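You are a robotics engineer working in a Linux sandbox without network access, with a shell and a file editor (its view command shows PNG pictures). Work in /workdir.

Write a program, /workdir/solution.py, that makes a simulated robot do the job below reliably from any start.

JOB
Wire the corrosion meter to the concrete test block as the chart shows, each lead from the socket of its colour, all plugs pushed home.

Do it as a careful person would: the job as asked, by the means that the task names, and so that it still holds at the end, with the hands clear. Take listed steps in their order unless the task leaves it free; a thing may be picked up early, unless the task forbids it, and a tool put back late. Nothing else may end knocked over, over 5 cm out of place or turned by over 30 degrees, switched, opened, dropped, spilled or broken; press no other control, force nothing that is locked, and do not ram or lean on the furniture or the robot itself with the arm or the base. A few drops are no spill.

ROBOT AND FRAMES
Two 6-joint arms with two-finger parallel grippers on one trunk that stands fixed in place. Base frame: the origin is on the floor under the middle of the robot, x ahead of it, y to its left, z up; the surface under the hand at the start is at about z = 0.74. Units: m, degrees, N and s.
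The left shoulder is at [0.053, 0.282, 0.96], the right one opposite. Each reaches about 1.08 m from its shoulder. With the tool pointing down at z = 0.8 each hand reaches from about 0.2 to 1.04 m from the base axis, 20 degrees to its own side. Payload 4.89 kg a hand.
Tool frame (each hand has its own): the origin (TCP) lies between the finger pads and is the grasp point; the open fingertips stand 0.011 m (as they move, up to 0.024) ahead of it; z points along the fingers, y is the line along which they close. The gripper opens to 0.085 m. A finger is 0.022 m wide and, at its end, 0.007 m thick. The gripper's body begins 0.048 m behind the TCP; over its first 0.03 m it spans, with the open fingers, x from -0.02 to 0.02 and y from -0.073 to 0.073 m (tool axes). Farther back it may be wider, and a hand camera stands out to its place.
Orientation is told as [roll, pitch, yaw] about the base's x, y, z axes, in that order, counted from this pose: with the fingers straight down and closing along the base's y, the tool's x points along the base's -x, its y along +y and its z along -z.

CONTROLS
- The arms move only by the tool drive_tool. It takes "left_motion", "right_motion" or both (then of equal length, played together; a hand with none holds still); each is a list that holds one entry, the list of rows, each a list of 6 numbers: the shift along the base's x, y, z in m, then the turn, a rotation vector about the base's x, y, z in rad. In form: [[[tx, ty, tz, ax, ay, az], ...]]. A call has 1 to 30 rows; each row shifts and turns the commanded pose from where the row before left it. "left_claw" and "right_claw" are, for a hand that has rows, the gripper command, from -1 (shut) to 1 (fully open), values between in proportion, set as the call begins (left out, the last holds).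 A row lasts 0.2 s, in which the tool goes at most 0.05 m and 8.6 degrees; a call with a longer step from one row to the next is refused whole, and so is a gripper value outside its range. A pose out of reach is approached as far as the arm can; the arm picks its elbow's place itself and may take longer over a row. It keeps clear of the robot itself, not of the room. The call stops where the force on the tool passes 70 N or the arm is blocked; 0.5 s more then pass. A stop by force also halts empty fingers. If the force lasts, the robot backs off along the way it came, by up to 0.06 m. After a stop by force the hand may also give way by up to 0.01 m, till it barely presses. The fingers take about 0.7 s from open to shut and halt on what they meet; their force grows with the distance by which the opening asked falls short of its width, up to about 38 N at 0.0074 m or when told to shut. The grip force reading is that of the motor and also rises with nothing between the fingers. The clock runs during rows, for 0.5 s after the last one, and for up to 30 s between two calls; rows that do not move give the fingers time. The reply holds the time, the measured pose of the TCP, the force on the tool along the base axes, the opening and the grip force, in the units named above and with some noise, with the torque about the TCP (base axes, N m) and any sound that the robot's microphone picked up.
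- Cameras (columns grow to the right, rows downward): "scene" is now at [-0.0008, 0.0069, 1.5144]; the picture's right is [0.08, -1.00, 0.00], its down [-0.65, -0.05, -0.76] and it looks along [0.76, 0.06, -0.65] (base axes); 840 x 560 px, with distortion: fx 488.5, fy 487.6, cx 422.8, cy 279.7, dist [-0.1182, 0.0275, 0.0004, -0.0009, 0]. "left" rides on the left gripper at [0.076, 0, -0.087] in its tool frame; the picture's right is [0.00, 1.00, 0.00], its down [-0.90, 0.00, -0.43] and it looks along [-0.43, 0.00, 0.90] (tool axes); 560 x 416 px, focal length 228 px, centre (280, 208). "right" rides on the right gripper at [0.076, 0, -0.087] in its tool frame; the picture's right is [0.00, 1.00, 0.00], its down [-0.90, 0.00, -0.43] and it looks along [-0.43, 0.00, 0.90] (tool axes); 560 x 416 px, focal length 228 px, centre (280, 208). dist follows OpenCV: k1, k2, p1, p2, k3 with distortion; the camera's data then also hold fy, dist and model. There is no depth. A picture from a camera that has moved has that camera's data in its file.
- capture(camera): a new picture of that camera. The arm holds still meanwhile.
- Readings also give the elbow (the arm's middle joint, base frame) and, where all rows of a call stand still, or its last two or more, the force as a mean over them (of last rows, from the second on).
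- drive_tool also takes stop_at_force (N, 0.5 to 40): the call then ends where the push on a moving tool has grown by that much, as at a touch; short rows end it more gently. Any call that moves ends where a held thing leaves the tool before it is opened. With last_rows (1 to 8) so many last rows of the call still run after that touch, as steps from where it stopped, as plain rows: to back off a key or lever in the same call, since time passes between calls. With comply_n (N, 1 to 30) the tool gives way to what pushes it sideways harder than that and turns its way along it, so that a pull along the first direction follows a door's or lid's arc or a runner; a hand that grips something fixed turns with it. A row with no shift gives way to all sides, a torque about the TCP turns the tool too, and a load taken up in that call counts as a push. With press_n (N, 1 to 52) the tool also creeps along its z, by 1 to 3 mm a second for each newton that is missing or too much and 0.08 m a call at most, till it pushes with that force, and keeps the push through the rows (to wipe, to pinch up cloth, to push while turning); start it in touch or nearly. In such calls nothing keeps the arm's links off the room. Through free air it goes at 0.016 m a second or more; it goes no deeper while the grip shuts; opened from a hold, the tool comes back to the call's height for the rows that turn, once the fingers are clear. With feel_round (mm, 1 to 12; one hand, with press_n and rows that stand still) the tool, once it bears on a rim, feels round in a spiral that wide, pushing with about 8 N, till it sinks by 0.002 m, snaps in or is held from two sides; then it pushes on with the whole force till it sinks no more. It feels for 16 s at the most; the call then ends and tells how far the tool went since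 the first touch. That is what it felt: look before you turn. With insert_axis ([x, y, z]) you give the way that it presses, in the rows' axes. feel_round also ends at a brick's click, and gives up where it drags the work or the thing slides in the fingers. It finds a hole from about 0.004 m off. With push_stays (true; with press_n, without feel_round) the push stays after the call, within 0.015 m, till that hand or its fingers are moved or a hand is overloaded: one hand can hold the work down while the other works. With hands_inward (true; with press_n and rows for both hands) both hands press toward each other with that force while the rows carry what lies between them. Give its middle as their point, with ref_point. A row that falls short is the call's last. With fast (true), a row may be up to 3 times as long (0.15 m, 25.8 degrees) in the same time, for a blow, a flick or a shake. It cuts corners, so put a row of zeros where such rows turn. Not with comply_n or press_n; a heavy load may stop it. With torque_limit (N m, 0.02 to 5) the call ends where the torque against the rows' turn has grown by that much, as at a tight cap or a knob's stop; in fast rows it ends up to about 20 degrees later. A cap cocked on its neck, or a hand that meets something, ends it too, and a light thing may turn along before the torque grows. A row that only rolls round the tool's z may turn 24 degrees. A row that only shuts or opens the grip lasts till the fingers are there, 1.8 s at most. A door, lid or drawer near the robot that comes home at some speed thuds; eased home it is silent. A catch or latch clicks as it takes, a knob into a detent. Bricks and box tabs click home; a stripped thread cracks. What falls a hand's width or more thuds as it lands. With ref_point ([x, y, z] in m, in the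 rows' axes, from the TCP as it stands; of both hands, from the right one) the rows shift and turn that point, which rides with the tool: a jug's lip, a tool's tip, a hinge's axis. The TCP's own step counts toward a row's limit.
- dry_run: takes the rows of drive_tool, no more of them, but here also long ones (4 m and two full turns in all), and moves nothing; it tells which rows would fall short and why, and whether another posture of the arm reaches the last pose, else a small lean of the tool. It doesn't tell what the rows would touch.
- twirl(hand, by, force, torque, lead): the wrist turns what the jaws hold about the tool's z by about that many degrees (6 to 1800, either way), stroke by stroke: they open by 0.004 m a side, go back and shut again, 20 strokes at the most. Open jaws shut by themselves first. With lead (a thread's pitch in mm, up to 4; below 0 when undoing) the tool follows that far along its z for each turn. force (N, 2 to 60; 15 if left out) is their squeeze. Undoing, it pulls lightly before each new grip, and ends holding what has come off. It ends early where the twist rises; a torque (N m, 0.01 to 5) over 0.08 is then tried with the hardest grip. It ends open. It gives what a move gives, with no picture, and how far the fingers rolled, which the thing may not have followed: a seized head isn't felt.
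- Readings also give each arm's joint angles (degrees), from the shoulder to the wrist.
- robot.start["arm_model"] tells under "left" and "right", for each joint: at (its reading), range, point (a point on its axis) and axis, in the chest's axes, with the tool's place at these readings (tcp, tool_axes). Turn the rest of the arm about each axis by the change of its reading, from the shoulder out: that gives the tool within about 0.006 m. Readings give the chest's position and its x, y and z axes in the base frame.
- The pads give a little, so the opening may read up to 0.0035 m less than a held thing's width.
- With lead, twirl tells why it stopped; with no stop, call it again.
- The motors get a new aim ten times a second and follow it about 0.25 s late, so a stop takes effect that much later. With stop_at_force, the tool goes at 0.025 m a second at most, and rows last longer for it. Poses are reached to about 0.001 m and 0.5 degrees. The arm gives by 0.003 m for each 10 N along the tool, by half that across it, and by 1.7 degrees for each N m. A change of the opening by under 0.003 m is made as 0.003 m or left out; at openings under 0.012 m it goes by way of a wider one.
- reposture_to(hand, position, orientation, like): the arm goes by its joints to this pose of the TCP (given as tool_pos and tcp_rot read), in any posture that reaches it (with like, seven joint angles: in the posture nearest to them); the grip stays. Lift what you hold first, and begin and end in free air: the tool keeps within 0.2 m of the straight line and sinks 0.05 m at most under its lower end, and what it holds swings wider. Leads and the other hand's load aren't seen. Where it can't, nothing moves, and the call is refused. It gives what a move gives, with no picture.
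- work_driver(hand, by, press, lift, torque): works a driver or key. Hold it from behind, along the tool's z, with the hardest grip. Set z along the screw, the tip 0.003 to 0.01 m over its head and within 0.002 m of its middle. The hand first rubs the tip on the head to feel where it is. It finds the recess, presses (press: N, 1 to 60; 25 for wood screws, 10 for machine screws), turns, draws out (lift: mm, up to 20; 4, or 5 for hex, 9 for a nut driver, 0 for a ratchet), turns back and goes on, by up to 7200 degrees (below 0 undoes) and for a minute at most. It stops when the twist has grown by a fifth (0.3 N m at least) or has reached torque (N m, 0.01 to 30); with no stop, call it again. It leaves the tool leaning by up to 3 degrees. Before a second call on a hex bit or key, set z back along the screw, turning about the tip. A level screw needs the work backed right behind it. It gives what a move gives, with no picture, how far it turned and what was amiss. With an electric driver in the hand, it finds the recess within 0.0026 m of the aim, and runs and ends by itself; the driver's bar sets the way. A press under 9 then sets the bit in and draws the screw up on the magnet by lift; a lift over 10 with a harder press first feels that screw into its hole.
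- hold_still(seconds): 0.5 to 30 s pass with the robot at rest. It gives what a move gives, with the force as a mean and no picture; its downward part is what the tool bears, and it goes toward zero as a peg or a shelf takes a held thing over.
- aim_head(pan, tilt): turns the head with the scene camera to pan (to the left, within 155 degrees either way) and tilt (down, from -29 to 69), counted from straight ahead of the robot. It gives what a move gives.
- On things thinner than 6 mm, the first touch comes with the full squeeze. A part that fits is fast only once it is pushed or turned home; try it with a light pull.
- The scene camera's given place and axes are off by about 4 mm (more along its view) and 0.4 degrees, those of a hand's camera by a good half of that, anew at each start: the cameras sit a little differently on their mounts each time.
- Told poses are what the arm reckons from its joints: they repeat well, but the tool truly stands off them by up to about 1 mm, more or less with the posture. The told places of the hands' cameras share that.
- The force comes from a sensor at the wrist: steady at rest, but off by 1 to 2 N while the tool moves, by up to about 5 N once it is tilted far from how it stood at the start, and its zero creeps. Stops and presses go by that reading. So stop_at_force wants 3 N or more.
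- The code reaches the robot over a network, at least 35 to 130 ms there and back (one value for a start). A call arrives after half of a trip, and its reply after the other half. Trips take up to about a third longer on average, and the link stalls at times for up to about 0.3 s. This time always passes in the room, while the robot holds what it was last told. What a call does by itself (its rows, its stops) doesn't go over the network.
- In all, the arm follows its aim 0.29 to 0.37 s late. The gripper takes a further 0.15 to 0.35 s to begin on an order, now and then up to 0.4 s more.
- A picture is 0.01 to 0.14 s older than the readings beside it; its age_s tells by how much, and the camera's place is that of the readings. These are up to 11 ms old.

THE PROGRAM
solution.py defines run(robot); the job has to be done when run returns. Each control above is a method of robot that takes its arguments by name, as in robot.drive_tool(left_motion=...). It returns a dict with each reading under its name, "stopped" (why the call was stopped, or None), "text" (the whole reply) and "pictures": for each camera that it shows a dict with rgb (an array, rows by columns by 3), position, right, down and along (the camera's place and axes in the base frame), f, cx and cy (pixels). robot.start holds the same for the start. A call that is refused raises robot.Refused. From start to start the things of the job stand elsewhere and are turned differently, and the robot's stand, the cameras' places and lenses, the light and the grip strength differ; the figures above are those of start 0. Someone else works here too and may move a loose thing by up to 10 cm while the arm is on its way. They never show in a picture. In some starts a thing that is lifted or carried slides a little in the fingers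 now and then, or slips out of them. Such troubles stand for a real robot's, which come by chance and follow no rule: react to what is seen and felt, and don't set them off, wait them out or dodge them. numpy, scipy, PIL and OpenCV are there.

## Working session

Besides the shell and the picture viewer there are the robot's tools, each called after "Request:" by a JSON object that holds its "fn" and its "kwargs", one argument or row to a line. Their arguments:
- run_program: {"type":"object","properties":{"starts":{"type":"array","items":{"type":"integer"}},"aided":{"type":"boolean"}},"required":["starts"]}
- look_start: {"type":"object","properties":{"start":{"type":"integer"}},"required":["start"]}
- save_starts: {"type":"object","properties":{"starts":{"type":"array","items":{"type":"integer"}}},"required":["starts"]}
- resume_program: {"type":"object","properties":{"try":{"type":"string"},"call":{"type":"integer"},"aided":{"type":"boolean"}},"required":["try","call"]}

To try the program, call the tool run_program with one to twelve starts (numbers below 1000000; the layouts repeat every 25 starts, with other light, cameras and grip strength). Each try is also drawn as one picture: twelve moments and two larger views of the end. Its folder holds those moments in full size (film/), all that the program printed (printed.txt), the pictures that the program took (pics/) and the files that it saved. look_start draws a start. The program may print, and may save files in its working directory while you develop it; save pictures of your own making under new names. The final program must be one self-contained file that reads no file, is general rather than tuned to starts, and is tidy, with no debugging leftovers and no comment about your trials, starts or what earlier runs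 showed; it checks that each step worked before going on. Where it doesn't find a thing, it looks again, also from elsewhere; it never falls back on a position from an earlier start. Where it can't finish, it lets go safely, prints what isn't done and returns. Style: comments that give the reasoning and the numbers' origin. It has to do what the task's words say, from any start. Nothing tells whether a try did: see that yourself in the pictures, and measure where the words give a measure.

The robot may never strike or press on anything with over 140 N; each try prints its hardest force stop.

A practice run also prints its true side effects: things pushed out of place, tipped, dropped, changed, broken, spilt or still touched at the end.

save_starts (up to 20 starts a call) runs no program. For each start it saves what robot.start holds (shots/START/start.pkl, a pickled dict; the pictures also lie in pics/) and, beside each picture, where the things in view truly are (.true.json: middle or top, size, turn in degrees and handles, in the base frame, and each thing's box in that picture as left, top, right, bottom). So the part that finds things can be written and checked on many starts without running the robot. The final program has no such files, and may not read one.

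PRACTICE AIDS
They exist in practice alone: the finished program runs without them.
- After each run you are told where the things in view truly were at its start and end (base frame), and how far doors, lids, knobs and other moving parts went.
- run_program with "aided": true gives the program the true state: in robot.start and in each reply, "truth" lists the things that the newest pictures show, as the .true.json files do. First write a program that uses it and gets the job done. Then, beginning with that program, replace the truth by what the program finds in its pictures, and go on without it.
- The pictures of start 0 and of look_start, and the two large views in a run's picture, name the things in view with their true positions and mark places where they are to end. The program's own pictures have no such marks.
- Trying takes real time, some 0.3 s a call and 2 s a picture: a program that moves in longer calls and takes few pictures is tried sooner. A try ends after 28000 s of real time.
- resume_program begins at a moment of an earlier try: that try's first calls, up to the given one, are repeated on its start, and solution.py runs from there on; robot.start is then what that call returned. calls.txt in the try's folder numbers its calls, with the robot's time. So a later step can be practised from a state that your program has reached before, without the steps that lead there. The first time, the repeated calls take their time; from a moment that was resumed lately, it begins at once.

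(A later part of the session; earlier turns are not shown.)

```bash
cd /workdir && sed -n 1,300p src/d_job.py
```

```text
# ---------------------------------------------------------------- grips

TILT = 13               # of the tool over a level plug: keeps the gripper's body clear of the panels
TRAVEL = BENCH + 0.17   # TCP height at which the whole hand clears both devices

# Openings that leave about 5 mm a side round a plug's width, its length and a cord.
SIDE_OPENING = 0.024
END_OPENING = 0.040
CORD_OPENING = 0.016


def hand_corners(opening):
    """Points on the outside of the hand, in tool axes: fingertips, knuckles, body, wrist and camera."""
    return np.vstack([box_corners((-x, -y, z), (x, y, z)) + (shift, 0, 0) for x, y, z, shift in (
        (FINGER_WIDTH / 2, opening / 2 + FINGER_THICKNESS, FINGERTIP, 0), (0.02, 0.048, -0.025, 0),
        (0.02, 0.073, -0.048, 0), (0.04, 0.06, -0.085, 0), (0.025, 0.025, -0.075, 0.08))])


def grip_from_above(point, yaw, gap):
    """Tool pose over a point, facing along yaw, with the fingers' lowest corners gap above the bench."""
    axes = tool_axes(yaw, TILT)
    tips = np.r_[point[:2], BENCH + gap + FINGER_WIDTH / 2 * np.sin(np.radians(TILT))]
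    return tips - FINGERTIP * axes[:, 2], axes


def side_grip(plug):
    """Takes a plug by its sides, a little behind its middle and just above any cord that lies beside it."""
    return grip_from_above(plug.centre - 0.003 * heading(plug.yaw), plug.yaw, CORD_WIDTH + 0.0005)


def end_grip(plug, yaw):
    """Pinches the body end to end, with the fingertips 3.8 mm above the axis of its pin and its cord.

    The hand faces along yaw with its thin side and leans back, so it fits right before a panel.
    """
    axes = tool_axes(yaw, 30)
    return plug.centre + axes @ (0.0045, 0, -FINGERTIP - 0.0038), axes


@dataclass
class Hold:
    """How a plug sits in the fingers: its centre in tool axes, and the tool's tilt that makes it level."""
    centre: np.ndarray
    tilt: float

    @property
    def axes(self):
        return tool_axes(0, self.tilt).T

    @property
    def tip(self):
        return self.centre + PIN_TIP * self.axes[:, 0]

    def moved(self, state):
        """After a shift in the plug's own axes, and a rise of its pin in degrees."""
        return Hold(self.centre + self.axes @ state[:3], self.tilt - state[3])


# ---------------------------------------------------------------- the job

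class Unfinished(Exception):
    """The job can't go on."""


class Station:
    """A device, the arm that serves it, and the colour that each of its sockets is to get."""

    def __init__(self, name, arm, outward, tints):
        self.name, self.arm, self.outward, self.tints = name, arm, outward, tints
        self.row = None
        self.colours = COLOURS
        self.wired = set()

    def socket(self, colour):
        return self.row.disc(self.colours.index(colour))

    def find(self):
        """Find the row of sockets, and calibrate the camera on it."""
        for x, y in ((0.71, 0.0), (0.66, 0.08), (0.76, -0.08)):
            self.arm.move(np.array([x, y + 0.2 * self.outward - 0.07, BENCH + 0.26]), tool_axes(0, 12), opening=OPEN)
            row, contrast = find_row(self.arm.look(), self.tints, SOCKET_HEIGHT, SOCKET_PITCH, DISC_RADIUS, (0.6, 1.05))
            if contrast < 0.33:
                continue
            views = []
            for offset, yaw, tilt in (((-0.08, -0.05, 0.09), 35, 40), ((-0.08, 0, 0.07), 0, 50), ((-0.08, 0.05, 0.09), -35, 40),
                                      ((-0.055, 0.05, 0.04), 0, TILT), ((-0.055, -0.05, 0.04), 0, TILT)):
                self.arm.move(row.centre + frame(row.yaw) @ offset, tool_axes(row.yaw + yaw, tilt))
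                views.append(self.arm.look())
            row, mount, misfit = calibrate(views, self.tints, row)
            print(self.name, row.centre.round(4), round(row.yaw, 2), (mount * 1e3).round(1), round(misfit, 2))  #DEV
            self.arm.shift((-0.03, 0, 0.1))
            if misfit < 0.6:
                self.row, self.arm.mount = row, mount
                return
        raise Unfinished(f"the {self.name}'s sockets weren't found")

    def rise(self):
        position = self.arm.aim[0]
        if position[2] < TRAVEL - 0.005:
            self.arm.move(np.r_[position[:2], TRAVEL])

    def rest(self, offset=(0, 0, 0)):
        """Open the hand high over its side of the bench, from where the camera sees the loose plugs."""
        self.rise()
        above = np.array([-0.094, 0.09 * self.outward, 0.19]) + np.multiply(offset, (1, self.outward, 1))
        position = self.row.centre + frame(self.row.yaw) @ above
        if np.linalg.norm(position - self.arm.aim[0]) > 0.001:
            self.arm.move(position, tool_axes(self.row.yaw, 0), opening=OPEN)


class Job:
    def __init__(self, robot):
        self.meter = Station("meter", Arm(robot, "left"), 1, COLOURS)
        self.block = Station("block", Arm(robot, "right"), -1, ("grey",) * 4)
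        self.stations = self.meter, self.block
        self.setbacks = Counter()   # by station and colour
        self.overview = {}          # the newest maps from each station's place of rest

    def open_ends(self, colour):
        return [station for station in self.stations if colour not in station.wired]

    def open_sockets(self):
        return [(station, colour) for colour in COLOURS for station in self.open_ends(colour)]

    # ---- looking

    def read_chart(self):
        arm, row = self.meter.arm, self.meter.row
        arm.move(row.centre + (-0.06, -0.1, 0.2), tool_axes(0, 40))
        for offset in ((0, -0.1, 0.27), (0.02, -0.06, 0.25), (-0.02, -0.14, 0.29)):
            arm.move(row.centre + offset)
            colours = read_chart(arm.look(), row.centre[0])
            if colours:
                self.block.colours = colours
                return
        raise Unfinished("the chart couldn't be read")

    def lead_maps(self, arm, subject="loose"):
        """Take a picture of the "loose", "wired" or "held" plugs, and blank what can't be one of them."""
        view = arm.look()
        position, axes = arm.pose
        hand = np.zeros(view.rgb.shape[:2], bool)
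        cases, wired = hand.copy(), hand.copy()
        hand[340:] = True   # the gripper's body
        for side in (1, -1):
            inner, outer = side * (arm.width / 2 - 0.0005), side * (arm.width / 2 + 0.012)
            hand |= view.shows_box(position, axes, (-0.012, inner, -0.06), (0.012, outer, FINGERTIP + 0.001))
            hand |= view.shows_box(position, axes, (-0.02, outer, -0.07), (0.02, side * 0.09, 0.002))
        for station in self.stations:
            turn = frame(station.row.yaw)
            cases |= view.shows_box(station.row.centre, turn, CASE[0] - 0.001, CASE[1] + 0.001)
            for colour in station.wired:
                wired |= view.shows_box(station.socket(colour), turn, (-0.043, -0.008, -0.008), (0, 0.008, 0.008))
        row = self.meter.row
        bench = view.shows_box(row.centre, frame(row.yaw), *BENCH_TOP) & ~(hand | cases | wired)
        if subject == "held":
            bench[200:, 250:310] = False   # between the fingers
        hidden = {"loose": ~bench, "wired": hand | cases, "held": np.zeros_like(hand)}[subject]
        return LeadMaps(view, hidden, bench)

    def survey(self, offset):
        """The loose plugs, each with the station that it is to go to."""
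        sightings = []
        for station in self.stations:
            station.rest(offset)
            maps = self.overview[station] = self.lead_maps(station.arm)
            reach = np.sort([-0.25 * station.outward, 0.42 * station.outward])
            low, high = station.row.centre[:2] + (-BENCH_FRONT, reach[0]), station.row.centre[:2] + (0.09, reach[1])
            sightings += [plug for colour in COLOURS if self.open_ends(colour) for plug in maps.lying_plugs(colour, low, high)]
        middle = (self.meter.row.centre[1] + self.block.row.centre[1]) / 2
        tasks = []
        for colour in COLOURS:
            ends = self.open_ends(colour)
            plugs = [plug for plug in distinct(sightings) if plug.colour == colour and plug.score > 0.55][:len(ends)]
            plugs.sort(key=lambda plug: -plug.centre[1])
            if len(plugs) < len(ends):
                ends = [station for station in ends if plugs and (plugs[0].centre[1] - middle) * station.outward > 0]
            tasks += zip(ends, plugs)
        return tasks

    def see_hold(self, arm, colour, hold):
        """Where the plug now sits in the fingers, or None if it isn't seen there."""
        maps = self.lead_maps(arm, "held")
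        position, axes = arm.pose

        def pose(state):
            return position + axes @ hold.moved(state).centre, axes @ hold.moved(state).axes

        spread = np.array([0.003, 0.001, 0.0015, 5])
        rough, score = maps.fit(colour, pose, np.zeros(4), spread, lambda state: 1.5 * state / spread)
        if score < 0.3:
            print(f"   hold {(rough * (1e3, 1e3, 1e3, 1)).round(1)} s{score:.2f} lost")  #DEV
            return None
        # Sideways the outline is sure, and it takes out the camera's error, as the socket's place shares it.
        sideways = rough * (0, 1, 0, 0)
        rows = mark_rows(maps.view, *pose(rough))
        if rows is None:
            print(f"   hold {(rough * (1e3, 1e3, 1e3, 1)).round(1)} s{score:.2f} no pin")  #DEV
            state = rough
        else:
            # The body hides more of the pin as that dips, 0.5 px a degree; a row is good to 0.4 px.
            def misfit(state):
                centre, turn = pose(state)
                return np.r_[(maps.view.pixels(centre + MARKS @ turn.T)[:, 1] - rows) / 0.4, (state - sideways) / spread]

            state = least_squares(misfit, rough, x_scale=spread).x
        # A plug that lay flat and stayed put is known better from the grip than from this picture.
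        moved = abs(state[3]) > 3.5 or np.linalg.norm(state[[0, 2]]) > 0.003
        print(f"   hold {(rough * (1e3, 1e3, 1e3, 1)).round(1)} {(state * (1e3, 1e3, 1e3, 1)).round(1)} s{score:.2f} {'MOVED' if moved else ''} {'CROSSED' if maps.crossed(colour, *pose(state)) else ''}")  #DEV
        return hold.moved(state if moved else sideways)

    def gaps(self, station):
        """How far each wired plug stands off its panel, seen from above; None where there is none."""
        row, gaps = station.row, dict.fromkeys(station.wired)
        turn = frame(row.yaw)
        station.rise()
        for side in (0.02, 0.07, -0.02):
            station.arm.move(row.centre + turn @ (0.02, side * station.outward, TRAVEL - row.centre[2]), tool_axes(row.yaw, 0))
            maps = self.lead_maps(station.arm, "wired")
            for colour in [colour for colour, gap in gaps.items() if gap is None]:
                home = station.socket(colour) - turn[:, 0] * BODY_LENGTH / 2
                state, score = maps.fit(colour, lambda state: (home + turn @ (-state[0], state[1], 0), turn), (0, 0), 0.001)
                print(f"   gap {colour} {(state * 1e3).round(1)} s{score:.2f}")  #DEV
                if score > 0.4:
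                    gaps[colour] = state[0]
            if None not in gaps.values():
                break
        return gaps

    # ---- planning

    def clearance(self, pose, opening):
        """The least distance from the hand to either device; below 0 where it would reach into one."""
        position, axes = pose
        points = position + hand_corners(opening) @ axes.T
        locals_ = np.vstack([station.row.local(points) for station in self.stations])
        return np.maximum(CASE[0] - locals_, locals_ - CASE[1]).max(1).min()

    def can_take(self, plug, margin=0.008):
        """Whether the side grip fits, and the wrist, which turns by 175 degrees either way, can face along it."""
        return self.clearance(side_grip(plug), SIDE_OPENING) > margin and abs(plug.yaw) < 150

    def clutter(self, plug):
        """The share of the bench round a plug that other leads take up."""
        patch = plug.centre + level_grid((-0.03, -0.014), (0.036, 0.014), 0, 0.002) @ frame(plug.yaw).T
        return max((sample(maps.others(plug.colour), maps.view.pixels(patch)) > 0.5).mean() for maps in self.overview.values())

    def urgency(self, station, plug, plugs):
        """Lower goes first."""
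        others = [other for other in plugs if other.colour != plug.colour]
        mates = [other for other in plugs if other.colour == plug.colour and other is not plug]
        if not self.can_take(plug):
            # It has to be got out before wired plugs hang over it.
            rank = -5.0
        elif len(self.open_ends(plug.colour)) == 1:
            # A lead is finished before the next is begun, which might drag its loose end away.
            rank = -1.5
        else:
            # A wired cord buries what lies between its sockets and sweeps the bench's front edge.
            low, high = sorted(end.socket(plug.colour)[1] for end in self.stations)
            rank = 0.3 * sum(low - 0.03 < other.centre[1] < high + 0.03 for other in others)
            rank += min(0.0, 8 * (station.row.local(plug.centre)[0] + BENCH_FRONT - 0.05))
            # Of a lead's ends, first the one that leaves the other lying where it is.
            rank += sum(np.linalg.norm(mate.centre - station.socket(plug.colour)) + mate.crossed for mate in mates) if mates else 2
        crowded = any(np.all(np.abs((other.centre - plug.centre) @ frame(plug.yaw))[:2] < (0.035, 0.027)) for other in others)
        return rank + 0.5 * crowded + 2.5 * plug.crossed + 0.7 * self.setbacks[station, plug.colour]

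    def free_place(self, plug, plugs):
        """A place near by, clear of other leads, where the plug can be taken by its sides."""
        best, best_cost = None, np.inf
        row = self.meter.row
        yaw = plug.yaw if abs(plug.yaw) < 135 else 110 * np.sign(plug.yaw)
        for back in np.arange(0, 0.15, 0.01):
            for along in (-0.04, -0.02, 0, 0.02):
                place = Plug(plug.colour, plug.centre - back * heading(row.yaw) + along * heading(plug.yaw), yaw)
                if row.local(place.centre)[0] < 0.05 - BENCH_FRONT or not self.can_take(place, 0.025):
                    continue
                near = min([np.linalg.norm(other.centre - place.centre) for other in plugs if other is not plug] + [0.055])
                cost = back + abs(along) + self.clutter(place) + 10 * (0.055 - near)
                if cost < best_cost:
                    best, best_cost = place, cost
        return best

    # ---- handling

    def hover(self, station, pose, opening):
        """Bring the open hand 40 mm over a grip, and 10 mm short of it; False if it doesn't get there."""
        arm, (position, axes) = station.arm, pose
        above = position + 0.04 * UP - 0.01 * unit(axes[:, 2] * (1, 1, 0))
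        if np.linalg.norm(above - arm.aim[0]) > 0.03:
            for other in self.stations:
                if other is not station and abs(other.arm.aim[0][1] - above[1]) < 0.25:
                    other.rest((0, 0.08, 0))
            station.rise()
            arm.move(np.r_[above[:2], TRAVEL], axes, opening=opening)
        return arm.move(above, axes)

    def approach(self, station, plug, grip, opening):
        """Hover over a plug till a near look agrees with the hand's place; gives the plug as last seen."""
        for _ in range(4):
```

```bash
cd /workdir && sed -n 300,560p src/d_job.py; cat res.py; ls runs runs/011*
```

```text
        for _ in range(4):
            if self.clearance(grip(plug), opening) < 0 or not self.hover(station, grip(plug), opening):
                return None
            # The search is wide, as the plug may have been moved since it was seen.
            seen = self.lead_maps(station.arm).lying_plugs(plug.colour, plug.centre[:2] - 0.12, plug.centre[:2] + 0.12)
            if not seen:
                return None
            now = min(seen, key=lambda other: np.linalg.norm(other.centre - plug.centre) - 0.1 * other.score)
            print(f"   hover {now.centre[:2].round(4)} {now.yaw:.0f} s{now.score:.2f} {'CROSSED' if now.crossed else ''}")  #DEV
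            if np.linalg.norm(now.centre - plug.centre) < 0.01 and abs(wrap(now.yaw - plug.yaw)) < 15:
                return now
            plug = now
        return None

    def close_on(self, arm, pose, opening, width):
        """Bring the open fingers round something that wide and shut them; backs off if that fails."""
        hover, (position, axes) = arm.aim, pose
        arm.move(position - 0.018 * axes[:, 2], axes)
        arm.move(position, axes, step=0.005, stop_at_force=6)
        short = (position - arm.pose[0]) @ axes[:, 2]
        if short < 0.003:
            arm.grip(0)
            print(f"   short {short:.4f} width {arm.width}")  #DEV
            if abs(arm.width - width) < 0.0018:
                return True
            arm.grip(opening)
        else:  #DEV
            print(f"   short {short:.4f}")  #DEV
        arm.move(*hover)
        return False

    def move_away(self, station, plug, plugs):
        """Carry a plug that the side grip can't take to a free place."""
        arm, inward = station.arm, station.row.yaw
        facing = plug.yaw - 90 * np.sign(wrap(plug.yaw - inward))

        def grip(plug):
            yaw = facing + wrap(2 * (plug.yaw + 90 - facing)) / 2
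            # Where a finger would meet the panel, the hand turns square to it by up to 8 degrees,
            # which the plug follows as the fingers shut; what is still missing it stays back.
            for most in (0, 4, 8):
                position, axes = end_grip(plug, yaw - np.clip(wrap(yaw - inward), -most, most))
                missing = 0.002 - self.clearance((position, axes), END_OPENING)
                if missing < 0:
                    break
            return position - np.clip(missing, 0, 0.004) * heading(inward), axes

        place = self.free_place(plug, plugs)
        seen = place and self.approach(station, plug, grip, END_OPENING)
        if not seen or not self.close_on(arm, grip(seen), END_OPENING, BODY_LENGTH):
            return False
        position, axes = arm.aim
        turn = frame(place.yaw - plug.yaw)
        down = place.centre + turn @ (position - seen.centre)
        arm.shift(-0.02 * axes[:, 2], step=0.01)
        arm.move(down + 0.02 * UP, turn @ axes, step=0.02)
        arm.move(down + 0.001 * UP, step=0.005, stop_at_force=4)
        arm.grip(END_OPENING)
        return True

    def tug(self, station, colour, plug):
        """Draw a plug that is out of reach, or out of sight, into the open by its cord."""
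        row = station.row

        def grip(spot):
            point, yaw = spot
            poses = [grip_from_above(point, wrap(yaw + turn), 0.0005) for turn in (0, 180) if abs(wrap(yaw + turn)) < 130]
            return max(poses, key=lambda pose: self.clearance(pose, CORD_OPENING))

        # Near a wired plug the cord hangs in the air.
        anchors = [end.socket(colour) for end in self.stations if colour in end.wired]
        spots = [spot for maps in self.overview.values() for spot in maps.cord_spots(colour)
                 if self.clearance(grip(spot), CORD_OPENING) > 0.012 and row.local(spot[0])[0] > 0.015 - BENCH_FRONT
                 and all(np.linalg.norm(spot[0] - anchor) > 0.16 for anchor in anchors)]
        if plug:
            end = plug.centre
        else:
            cord = np.vstack([maps.on_bench(maps.maps[colour]) for maps in self.overview.values()] + [row.centre])
            end = cord[(cord[:, 1] * station.outward).argmax()]
        spots = [spot for spot in spots if np.linalg.norm(spot[0] - end) > 0.05]
        if not spots:
            return
        spot = min(spots, key=lambda spot: np.linalg.norm(spot[0] - end))
        print(f"   spot {spot[0].round(3)} {spot[1]:.0f} end {end.round(3)} of {len(spots)}")  #DEV
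        nearer = min(self.stations, key=lambda other: abs(other.row.centre[1] - spot[0][1]))
        arm = nearer.arm
        if not self.hover(nearer, grip(spot), CORD_OPENING):
            return
        near = [other for other in self.lead_maps(arm).cord_spots(colour) if np.linalg.norm(other[0] - spot[0]) < 0.02]
        if not near:
            return
        point, yaw = min(near, key=lambda other: np.linalg.norm(other[0] - spot[0]))
        position, axes = grip(spot)
        if not self.close_on(arm, (position + point - spot[0], axes), CORD_OPENING, CORD_WIDTH - 0.0015):
            return
        # Drawn on by as far as the plug is away, the cord leaves the plug on this clear spot.
        target = row.local(point + unit(point - end) * np.clip(np.linalg.norm(point - end), 0.07, 0.15))
        target[0] = np.clip(target[0], 0.04 - BENCH_FRONT, -0.11)
        pull = (row.centre + frame(row.yaw) @ target - point) * (1, 1, 0)
        arm.shift(0.012 * UP)
        arm.shift(pull, step=0.005, stop_at_force=5)
        arm.grip(CORD_OPENING)

    def present(self, station, colour, hold):
        """Carry a held plug before its socket and see how it sits; None if it is lost or askew."""
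        arm, row = station.arm, station.row
        inward = heading(row.yaw)
        # From here the camera sees the plug against the plain bench, and the hand clears the wired plugs.
        ready = station.socket(colour) - 0.115 * inward + 0.045 * UP
        too_near = (arm.aim[0] - ready) @ inward - 0.04
        if too_near > 0:
            arm.shift(-too_near * inward, step=0.025)
        if not arm.move(ready, tool_axes(row.yaw, 0), step=0.025) or arm.width < BODY_WIDTH - 0.003:
            return None
        hold = self.see_hold(arm, colour, hold)
        return hold if hold and abs(hold.tilt - TILT) < 12 else None

    def push_home(self, station, home):
        """Push ever harder till the plug snaps; home is the tool's place once the plug is in."""
        arm, inward = station.arm, heading(station.row.yaw)

        def push(limit):
            # The arm gives under the push, so it is aimed well beyond.
            arm.shift(((home - arm.aim[0]) @ inward + 0.012) * inward, step=0.002, stop_at_force=limit)
            print(f"   push {limit} {arm.snapped} {((arm.pose[0] - home + 0.018 * inward) * 1e3).round(1)} {arm.force}")  #DEV

        # The fingers hold a plug against about 40 N.
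        for limit in (20, 28, 34, 40):
            push(limit)
            if arm.snapped:
                push(max(limit, 34))   # the snap comes up to 2 mm early
                return True
        return (home - arm.pose[0]) @ inward < 0.002

    def insert(self, station, colour, hold, lean):
        """Put a presented plug into its socket, its pin raised by lean; draws it out again if it jams."""
        arm, row = station.arm, station.row
        inward = heading(row.yaw)
        axes = tool_axes(row.yaw, hold.tilt + lean)
        touch = station.socket(colour) - axes @ hold.tip + 0.0003 * UP
        arm.move(touch - 0.02 * inward + 0.012 * UP, axes, step=0.025)
        arm.move_exactly(touch - 0.006 * inward, axes, step=0.01)
        arm.look()  #DEV
        arm.snapped = False
        # The socket's spring is met 5 mm in, so what stops the pin before that is the rim.
        if not arm.move(touch + 0.0035 * inward, step=0.002, stop_at_force=6):
            print(f"   probe False {((arm.pose[0] - touch) * 1e3).round(1)} {arm.force}")  #DEV
            arm.drive([STILL] * 3, press_n=10, feel_round=5, insert_axis=inward.tolist())
            arm.aim = arm.pose[0], axes
            print(f"   feel {arm.snapped} {((arm.pose[0] - touch) * 1e3).round(1)} {arm.force} {arm.reply[arm.side + '_tcp_rot']}")  #DEV
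        else:  #DEV
            print(f"   probe True {((arm.pose[0] - touch) * 1e3).round(1)} {arm.force}")  #DEV
        entered = (arm.pose[0] - touch) @ inward > 0.002
        if entered and self.push_home(station, touch + (PIN_TIP - BODY_LENGTH / 2) * inward):
            return True
        arm.shift(-((arm.aim[0] - touch) @ inward + 0.02) * inward, step=0.004)
        return False

    def wire(self, station, plug):
        arm, colour = station.arm, plug.colour
        plug = self.approach(station, plug, side_grip, SIDE_OPENING)
        if not plug or not self.close_on(arm, side_grip(plug), SIDE_OPENING, BODY_WIDTH):
            return False
        position, axes = taken_at = arm.pose
        hold = Hold((plug.centre - position) @ axes * (1, 0, 1), TILT)
        arm.shift(0.07 * UP, step=0.025)
        # The push bends the wrist so that the pin dips. A pin that is 5 degrees off jams.
        for lean in (0.5, 3, -3):
            hold = self.present(station, colour, hold)
            if not hold:
                break
            if self.insert(station, colour, hold, lean):
                arm.grip(SIDE_OPENING)
                station.wired.add(colour)
                return True
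        self.put_back(station, taken_at)
        return False

    def put_back(self, station, pose):
        arm, (position, axes) = station.arm, pose
        if arm.width > BODY_WIDTH - 0.003:
            arm.shift(-max(0.0, station.row.local(arm.aim[0])[0] + 0.1) * heading(station.row.yaw), step=0.025)
            arm.move(position + 0.07 * UP, axes, step=0.025)
            arm.move(position + 0.02 * UP, step=0.025)
            arm.move(position, step=0.005, stop_at_force=4)
        arm.grip(SIDE_OPENING)

    def push_again(self, station, colour, gap):
        arm, row = station.arm, station.row
        inward = heading(row.yaw)
        centre = station.socket(colour) - (BODY_LENGTH / 2 + gap) * inward
        position, axes = side_grip(Plug(colour, centre, row.yaw))
        position += (centre[2] - LYING) * UP
        if self.hover(station, (position, axes), SIDE_OPENING) and self.close_on(arm, (position, axes), SIDE_OPENING, BODY_WIDTH):
            arm.snapped = False
            self.push_home(station, position + gap * inward)
            arm.grip(SIDE_OPENING)

    def check(self, station):
        """Look the wired plugs over, and push again on any that stands off its panel."""
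        for colour, gap in self.gaps(station).items():
            if gap is None:
                station.wired.discard(colour)
            elif gap > 0.0015:
                print(f"   AGAIN {colour}")  #DEV
                self.push_again(station, colour, gap)

    def do(self):
        for station in (self.block, self.meter):
            station.find()
            station.rest()
        self.read_chart()
        offsets = [(0, 0, 0), (-0.04, -0.12, 0), (0.03, 0.08, -0.02)]
        looks = 0
        for _ in range(30):
            if not self.open_sockets():
                return
            tasks = self.survey(offsets[looks % len(offsets)])
            if not tasks:
                looks += 1
                print("nothing seen")  #DEV
                if looks % len(offsets) == 0:
                    self.tug(*self.open_sockets()[looks // len(offsets) % len(self.open_sockets())], None)
                continue
            plugs = [plug for _, plug in tasks]
            station, plug = min(tasks, key=lambda task: self.urgency(*task, plugs))
            setbacks = self.setbacks[station, plug.colour]
            way = "tug" if setbacks % 3 == 2 else "wire" if self.can_take(plug) else "move"
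            print(f"{way} {plug.colour} {station.name} {plug.centre[:2].round(3)} {plug.yaw:.0f} s{plug.score:.2f} {'CROSSED' if plug.crossed else ''} of {len(tasks)}")  #DEV
            if way == "tug":
                worked = self.tug(station, plug.colour, plug)
            elif way == "move":
                worked = self.move_away(station, plug, plugs)
            else:
                worked = self.wire(station, plug)
                if worked:
                    self.check(station)
            if not worked:
                self.setbacks[station, plug.colour] += 1
            for station in self.stations:
                station.rest()


def run(robot):
    robot = Logged(robot)  #DEV
    job = Job(robot)
    try:
        job.do()
    except Unfinished as reason:
        print("Not done:", reason)
    robot.finish(job)  #DEV
import re,glob,sys,numpy as np
for d in sorted(glob.glob(sys.argv[1]),key=lambda d:int(d.split('start')[1])):
    t=open(d+'/log.txt').read()
    out=[]
    for blk in re.split(r'(?=(?:wire|move|tug) (?:green|blue|white|red) (?:meter|block))',t)[1:]:
        w=blk.split(); s=w[0][0].upper()+w[1][0]+w[2][0]
        P=re.findall(r'push (\d+) (\w+)',blk); sn=[p[0] for p in P if p[1]=='True']
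        if w[0]=='wire': s+=sn[0] if sn else '--'
        if w[0]!='wire' and 'width' not in blk: s+='!'
        for k,c in (('feel','f'),('MOVED','m'),('CROSSED','x'),('AGAIN','A'),('no pin','p'),('lost','L'),('!!','#'),('nothing','N')):
            s+=c*min(blk.count(k),1 if c=='x' else 3)
        if blk.count('probe')>1: s+='R%d'%blk.count('probe')
        if blk.count('hover')>1: s+='h%d'%blk.count('hover')
        out.append(s)
    print(d.split('start')[1],' '.join(out),'|',*re.findall(r'END t (\S+)',t),*re.findall(r'Not done.*',t))
runs:
003_start0
004_start0
005_start0
006_start11
007_start13
007_start14
007_start16
007_start18
007_start2
007_start22
007_start35
007_start37
007_start4
007_start44
007_start46
007_start8
008_start0
008_start1
008_start5
009_start10
009_start11
009_start12
009_start13
009_start14
009_start2
009_start3
009_start4
009_start6
009_start7
009_start8
009_start9
010_start11
010_start14
010_start2
010_start3
011_start11
011_start14
011_start15
011_start17
011_start19
011_start2
011_start20
011_start3

runs/011_start11:
calls.txt
detail.txt
film
film.png
log.txt
pics
printed.txt
shot000_right_find.pkl
shot001_right_find.pkl
shot002_right_find.pkl
shot003_right_find.pkl
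shot004_right_find.pkl
shot005_right_find.pkl
shot006_left_find.pkl
shot007_left_find.pkl
shot008_left_find.pkl
shot009_left_find.pkl
shot010_left_find.pkl
shot011_left_find.pkl
shot012_left_read_chart.pkl
shot013_left_survey.pkl
shot014_right_survey.pkl
shot015_right_approach.pkl
shot016_left_survey.pkl
shot017_right_survey.pkl
shot018_left_approach.pkl
shot019_left_survey.pkl
shot020_right_survey.pkl
shot021_left_approach.pkl
shot022_left_see_hold.pkl
shot023_left_insert.pkl
shot024_left_gaps.pkl
shot025_left_survey.pkl
shot026_right_survey.pkl
shot027_right_approach.pkl
shot028_right_see_hold.pkl
shot029_right_insert.pkl
shot030_right_gaps.pkl
shot031_left_survey.pkl
shot032_right_survey.pkl
shot033_right_approach.pkl
shot034_right_see_hold.pkl
shot035_right_insert.pkl
shot036_right_gaps.pkl
shot037_left_survey.pkl
shot038_right_survey.pkl
shot039_left_approach.pkl
shot040_left_see_hold.pkl
shot041_left_insert.pkl
shot042_left_gaps.pkl
shot043_left_survey.pkl
shot044_right_survey.pkl
shot045_right_approach.pkl
shot046_right_see_hold.pkl
shot047_right_insert.pkl
shot048_right_gaps.pkl
shot049_left_survey.pkl
shot050_right_survey.pkl
shot051_left_approach.pkl
shot052_left_see_hold.pkl
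shot053_left_insert.pkl
shot054_left_gaps.pkl
shot055_left_survey.pkl
shot056_right_survey.pkl
shot057_left_approach.pkl
shot058_left_see_hold.pkl
shot059_left_insert.pkl
shot060_left_gaps.pkl
shot061_left_survey.pkl
shot062_right_survey.pkl
shot063_right_approach.pkl
shot064_left_survey.pkl
shot065_right_survey.pkl
shot066_right_approach.pkl
shot067_left_survey.pkl
shot068_right_survey.pkl
shot069_right_tug.pkl
shot070_left_survey.pkl
shot071_right_survey.pkl
shot072_right_approach.pkl
shot073_left_survey.pkl
shot074_right_survey.pkl
shot075_left_survey.pkl
shot076_right_survey.pkl
shot077_left_survey.pkl
shot078_right_survey.pkl
shot079_right_approach.pkl
shot080_left_survey.pkl
shot081_right_survey.pkl
shot082_right_tug.pkl
shot083_left_survey.pkl
shot084_right_survey.pkl
shot085_right_approach.pkl
shot086_right_see_hold.pkl
shot087_right_insert.pkl
shot088_right_gaps.pkl
solution.py
state.pkl

runs/011_start14:
calls.txt
detail.txt
film
film.png
log.txt
pics
printed.txt
shot000_right_find.pkl
shot001_right_find.pkl
shot002_right_find.pkl
shot003_right_find.pkl
shot004_right_find.pkl
shot005_right_find.pkl
shot006_left_find.pkl
shot007_left_find.pkl
shot008_left_find.pkl
shot009_left_find.pkl
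shot010_left_find.pkl
shot011_left_find.pkl
shot012_left_read_chart.pkl
shot013_left_survey.pkl
shot014_right_survey.pkl
shot015_left_approach.pkl
shot016_left_survey.pkl
shot017_right_survey.pkl
shot018_right_approach.pkl
shot019_left_survey.pkl
shot020_right_survey.pkl
shot021_left_approach.pkl
shot022_left_see_hold.pkl
shot023_left_insert.pkl
shot024_left_gaps.pkl
shot025_left_survey.pkl
shot026_right_survey.pkl
shot027_right_approach.pkl
shot028_right_see_hold.pkl
shot029_right_insert.pkl
shot030_right_gaps.pkl
shot031_left_survey.pkl
shot032_right_survey.pkl
shot033_right_approach.pkl
shot034_right_see_hold.pkl
shot035_right_insert.pkl
shot036_right_gaps.pkl
shot037_left_survey.pkl
shot038_right_survey.pkl
shot039_left_approach.pkl
shot040_left_see_hold.pkl
shot041_left_insert.pkl
shot042_left_gaps.pkl
shot043_left_survey.pkl
shot044_right_survey.pkl
shot045_left_approach.pkl
shot046_left_see_hold.pkl
shot047_left_insert.pkl
shot048_left_gaps.pkl
shot049_left_survey.pkl
shot050_right_survey.pkl
shot051_right_approach.pkl
shot052_right_see_hold.pkl
shot053_right_insert.pkl
shot054_right_gaps.pkl
shot055_left_survey.pkl
shot056_right_survey.pkl
shot057_right_approach.pkl
shot058_right_see_hold.pkl
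shot059_right_insert.pkl
shot060_right_gaps.pkl
shot061_left_survey.pkl
shot062_right_survey.pkl
shot063_left_survey.pkl
shot064_right_survey.pkl
shot065_left_survey.pkl
shot066_right_survey.pkl
shot067_left_tug.pkl
shot068_left_survey.pkl
shot069_right_survey.pkl
shot070_left_approach.pkl
shot071_left_see_hold.pkl
shot072_left_insert.pkl
shot073_left_gaps.pkl
solution.py
state.pkl

runs/011_start15:
calls.txt
detail.txt
film
film.png
log.txt
pics
printed.txt
shot000_right_find.pkl
shot001_right_find.pkl
shot002_right_find.pkl
shot003_right_find.pkl
shot004_right_find.pkl
shot005_right_find.pkl
shot006_left_find.pkl
shot007_left_find.pkl
shot008_left_find.pkl
shot009_left_find.pkl
shot010_left_find.pkl
shot011_left_find.pkl
shot012_left_read_chart.pkl
shot013_left_survey.pkl
shot014_right_survey.pkl
shot015_right_approach.pkl
shot016_left_survey.pkl
shot017_right_survey.pkl
shot018_right_approach.pkl
shot019_right_see_hold.pkl
shot020_right_insert.pkl
shot021_right_gaps.pkl
shot022_left_survey.pkl
shot023_right_survey.pkl
shot024_left_approach.pkl
shot025_left_see_hold.pkl
shot026_left_insert.pkl
shot027_left_gaps.pkl
shot028_left_survey.pkl
shot029_right_survey.pkl
shot030_right_approach.pkl
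shot031_right_see_hold.pkl
shot032_right_insert.pkl
shot033_right_gaps.pkl
shot034_left_survey.pkl
shot035_right_survey.pkl
shot036_left_approach.pkl
shot037_left_see_hold.pkl
shot038_left_insert.pkl
shot039_left_gaps.pkl
shot040_left_survey.pkl
shot041_right_survey.pkl
shot042_left_approach.pkl
shot043_left_see_hold.pkl
shot044_left_insert.pkl
shot045_left_gaps.pkl
shot046_left_survey.pkl
shot047_right_survey.pkl
shot048_right_approach.pkl
shot049_right_see_hold.pkl
shot050_right_insert.pkl
shot051_right_gaps.pkl
shot052_left_survey.pkl
shot053_right_survey.pkl
shot054_left_approach.pkl
shot055_left_see_hold.pkl
shot056_left_insert.pkl
shot057_left_gaps.pkl
shot058_left_survey.pkl
shot059_right_survey.pkl
shot060_right_approach.pkl
shot061_right_see_hold.pkl
shot062_right_insert.pkl
shot063_right_gaps.pkl
solution.py
state.pkl

runs/011_start17:
calls.txt
detail.txt
film
film.png
log.txt
pics
printed.txt
shot000_right_find.pkl
shot001_right_find.pkl
shot002_right_find.pkl
shot003_right_find.pkl
shot004_right_find.pkl
shot005_right_find.pkl
shot006_left_find.pkl
shot007_left_find.pkl
shot008_left_find.pkl
shot009_left_find.pkl
shot010_left_find.pkl
shot011_left_find.pkl
shot012_left_read_chart.pkl
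shot013_left_survey.pkl
shot014_right_survey.pkl
shot015_right_approach.pkl
shot016_left_survey.pkl
shot017_right_survey.pkl
shot018_left_approach.pkl
shot019_left_survey.pkl
shot020_right_survey.pkl
shot021_right_approach.pkl
shot022_right_see_hold.pkl
shot023_right_insert.pkl
shot024_right_gaps.pkl
shot025_left_survey.pkl
shot026_right_survey.pkl
shot027_left_approach.pkl
shot028_left_see_hold.pkl
shot029_left_insert.pkl
shot030_left_gaps.pkl
shot031_left_survey.pkl
shot032_right_survey.pkl
shot033_left_approach.pkl
shot034_left_see_hold.pkl
shot035_left_insert.pkl
shot036_left_gaps.pkl
shot037_left_survey.pkl
shot038_right_survey.pkl
shot039_right_approach.pkl
shot040_right_see_hold.pkl
shot041_right_insert.pkl
shot042_right_gaps.pkl
shot043_left_survey.pkl
shot044_right_survey.pkl
shot045_left_approach.pkl
shot046_left_see_hold.pkl
shot047_left_insert.pkl
shot048_left_gaps.pkl
shot049_left_survey.pkl
shot050_right_survey.pkl
shot051_right_approach.pkl
shot052_right_see_hold.pkl
shot053_right_insert.pkl
shot054_right_gaps.pkl
shot055_left_survey.pkl
shot056_right_survey.pkl
shot057_right_approach.pkl
shot058_right_see_hold.pkl
shot059_right_insert.pkl
shot060_right_gaps.pkl
shot061_left_survey.pkl
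shot062_right_survey.pkl
shot063_left_approach.pkl
shot064_left_see_hold.pkl
shot065_left_insert.pkl
shot066_left_gaps.pkl
solution.py
state.pkl

runs/011_start19:
calls.txt
detail.txt
film
film.png
log.txt
pics
printed.txt
shot000_right_find.pkl
shot001_right_find.pkl
shot002_right_find.pkl
shot003_right_find.pkl
shot004_right_find.pkl
shot005_right_find.pkl
shot006_left_find.pkl
shot007_left_find.pkl
shot008_left_find.pkl
shot009_left_find.pkl
shot010_left_find.pkl
shot011_left_find.pkl
shot012_left_read_chart.pkl
shot013_left_survey.pkl
shot014_right_survey.pkl
shot015_right_approach.pkl
shot016_left_survey.pkl
shot017_right_survey.pkl
shot018_right_approach.pkl
shot019_left_survey.pkl
shot020_right_survey.pkl
shot021_right_approach.pkl
shot022_right_see_hold.pkl
shot023_right_insert.pkl
shot024_right_gaps.pkl
shot025_left_survey.pkl
shot026_right_survey.pkl
shot027_left_approach.pkl
shot028_left_see_hold.pkl
shot029_left_insert.pkl
shot030_left_gaps.pkl
shot031_left_survey.pkl
shot032_right_survey.pkl
shot033_right_approach.pkl
shot034_right_see_hold.pkl
shot035_right_insert.pkl
shot036_right_gaps.pkl
shot037_left_survey.pkl
shot038_right_survey.pkl
shot039_left_approach.pkl
shot040_left_see_hold.pkl
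shot041_left_insert.pkl
shot042_left_gaps.pkl
shot043_left_survey.pkl
shot044_right_survey.pkl
shot045_left_approach.pkl
shot046_left_see_hold.pkl
shot047_left_insert.pkl
shot048_left_gaps.pkl
shot049_left_survey.pkl
shot050_right_survey.pkl
shot051_left_approach.pkl
shot052_left_see_hold.pkl
shot053_left_insert.pkl
shot054_left_gaps.pkl
shot055_left_survey.pkl
shot056_right_survey.pkl
shot057_right_approach.pkl
shot058_left_survey.pkl
shot059_right_survey.pkl
shot060_right_approach.pkl
shot061_right_see_hold.pkl
shot062_right_insert.pkl
shot063_right_gaps.pkl
shot064_left_survey.pkl
shot065_right_survey.pkl
shot066_right_approach.pkl
shot067_right_see_hold.pkl
shot068_right_insert.pkl
shot069_right_gaps.pkl
solution.py
state.pkl

runs/011_start2:
calls.txt
detail.txt
film
film.png
log.txt
pics
printed.txt
shot000_right_find.pkl
shot001_right_find.pkl
shot002_right_find.pkl
shot003_right_find.pkl
shot004_right_find.pkl
shot005_right_find.pkl
shot006_left_find.pkl
shot007_left_find.pkl
shot008_left_find.pkl
shot009_left_find.pkl
shot010_left_find.pkl
shot011_left_find.pkl
shot012_left_read_chart.pkl
shot013_left_survey.pkl
shot014_right_survey.pkl
shot015_right_approach.pkl
shot016_left_survey.pkl
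shot017_right_survey.pkl
shot018_left_approach.pkl
shot019_left_survey.pkl
shot020_right_survey.pkl
shot021_right_approach.pkl
shot022_left_survey.pkl
shot023_right_survey.pkl
shot024_right_approach.pkl
shot025_left_survey.pkl
shot026_right_survey.pkl
shot027_left_approach.pkl
shot028_left_see_hold.pkl
shot029_left_insert.pkl
shot030_left_gaps.pkl
shot031_left_survey.pkl
shot032_right_survey.pkl
shot033_right_approach.pkl
shot034_right_see_hold.pkl
shot035_right_insert.pkl
shot036_right_gaps.pkl
shot037_left_survey.pkl
shot038_right_survey.pkl
shot039_left_approach.pkl
shot040_left_see_hold.pkl
shot041_left_insert.pkl
shot042_left_gaps.pkl
shot043_left_survey.pkl
shot044_right_survey.pkl
shot045_right_approach.pkl
shot046_right_see_hold.pkl
shot047_right_insert.pkl
shot048_right_gaps.pkl
shot049_left_survey.pkl
shot050_right_survey.pkl
shot051_right_approach.pkl
shot052_right_see_hold.pkl
shot053_right_insert.pkl
shot054_right_gaps.pkl
shot055_left_survey.pkl
shot056_right_survey.pkl
shot057_left_approach.pkl
shot058_left_see_hold.pkl
shot059_left_insert.pkl
shot060_left_gaps.pkl
shot061_left_survey.pkl
shot062_right_survey.pkl
shot063_left_approach.pkl
shot064_left_see_hold.pkl
shot065_left_insert.pkl
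shot066_left_gaps.pkl
shot067_left_survey.pkl
shot068_right_survey.pkl
shot069_right_approach.pkl
shot070_right_see_hold.pkl
shot071_right_insert.pkl
shot072_right_gaps.pkl
solution.py
state.pkl

runs/011_start20:
calls.txt
detail.txt
film
film.png
log.txt
pics
printed.txt
shot000_right_find.pkl
shot001_right_find.pkl
shot002_right_find.pkl
shot003_right_find.pkl
shot004_right_find.pkl
shot005_right_find.pkl
shot006_left_find.pkl
shot007_left_find.pkl
shot008_left_find.pkl
shot009_left_find.pkl
shot010_left_find.pkl
shot011_left_find.pkl
shot012_left_read_chart.pkl
shot013_left_survey.pkl
shot014_right_survey.pkl
shot015_left_approach.pkl
shot016_left_survey.pkl
shot017_right_survey.pkl
shot018_right_approach.pkl
shot019_left_survey.pkl
shot020_right_survey.pkl
shot021_right_approach.pkl
shot022_right_see_hold.pkl
shot023_right_insert.pkl
shot024_right_gaps.pkl
shot025_left_survey.pkl
shot026_right_survey.pkl
shot027_left_approach.pkl
shot028_left_see_hold.pkl
shot029_left_insert.pkl
shot030_left_gaps.pkl
shot031_left_survey.pkl
shot032_right_survey.pkl
shot033_left_approach.pkl
shot034_left_see_hold.pkl
shot035_left_insert.pkl
shot036_left_gaps.pkl
shot037_left_survey.pkl
shot038_right_survey.pkl
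shot039_right_approach.pkl
shot040_right_see_hold.pkl
shot041_right_insert.pkl
shot042_right_gaps.pkl
shot043_left_survey.pkl
shot044_right_survey.pkl
shot045_left_approach.pkl
shot046_left_see_hold.pkl
shot047_left_insert.pkl
shot048_left_gaps.pkl
shot049_left_survey.pkl
shot050_right_survey.pkl
shot051_right_approach.pkl
shot052_right_see_hold.pkl
shot053_right_insert.pkl
shot054_right_gaps.pkl
shot055_left_survey.pkl
shot056_right_survey.pkl
shot057_left_approach.pkl
shot058_left_see_hold.pkl
shot059_left_insert.pkl
shot060_left_gaps.pkl
shot061_left_survey.pkl
shot062_right_survey.pkl
shot063_right_approach.pkl
shot064_right_see_hold.pkl
shot065_right_insert.pkl
shot066_right_gaps.pkl
solution.py
state.pkl

runs/011_start3:
calls.txt
detail.txt
film
film.png
log.txt
pics
printed.txt
shot000_right_find.pkl
shot001_right_find.pkl
shot002_right_find.pkl
shot003_right_find.pkl
shot004_right_find.pkl
shot005_right_find.pkl
shot006_left_find.pkl
shot007_left_find.pkl
shot008_left_find.pkl
shot009_left_find.pkl
shot010_left_find.pkl
shot011_left_find.pkl
shot012_left_read_chart.pkl
shot013_left_survey.pkl
shot014_right_survey.pkl
shot015_left_approach.pkl
shot016_left_survey.pkl
shot017_right_survey.pkl
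shot018_right_approach.pkl
shot019_left_survey.pkl
shot020_right_survey.pkl
shot021_left_approach.pkl
shot022_left_survey.pkl
shot023_right_survey.pkl
shot024_right_approach.pkl
shot025_left_survey.pkl
shot026_right_survey.pkl
shot027_right_approach.pkl
shot028_right_see_hold.pkl
shot029_right_insert.pkl
shot030_right_gaps.pkl
shot031_left_survey.pkl
shot032_right_survey.pkl
shot033_left_approach.pkl
shot034_left_see_hold.pkl
shot035_left_insert.pkl
shot036_left_gaps.pkl
shot037_left_survey.pkl
shot038_right_survey.pkl
shot039_right_approach.pkl
shot040_right_see_hold.pkl
shot041_right_insert.pkl
shot042_right_gaps.pkl
shot043_left_survey.pkl
shot044_right_survey.pkl
shot045_left_approach.pkl
shot046_left_see_hold.pkl
shot047_left_insert.pkl
shot048_left_gaps.pkl
shot049_left_survey.pkl
shot050_right_survey.pkl
shot051_left_approach.pkl
shot052_left_see_hold.pkl
shot053_left_insert.pkl
shot054_left_gaps.pkl
shot055_left_survey.pkl
shot056_right_survey.pkl
shot057_right_approach.pkl
shot058_right_see_hold.pkl
shot059_right_insert.pkl
shot060_right_gaps.pkl
shot061_left_survey.pkl
shot062_right_survey.pkl
shot063_right_approach.pkl
shot064_right_see_hold.pkl
shot065_right_insert.pkl
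shot066_right_gaps.pkl
shot067_left_survey.pkl
shot068_right_survey.pkl
shot069_left_approach.pkl
shot070_left_see_hold.pkl
shot071_left_insert.pkl
shot072_left_gaps.pkl
solution.py
state.pkl
```

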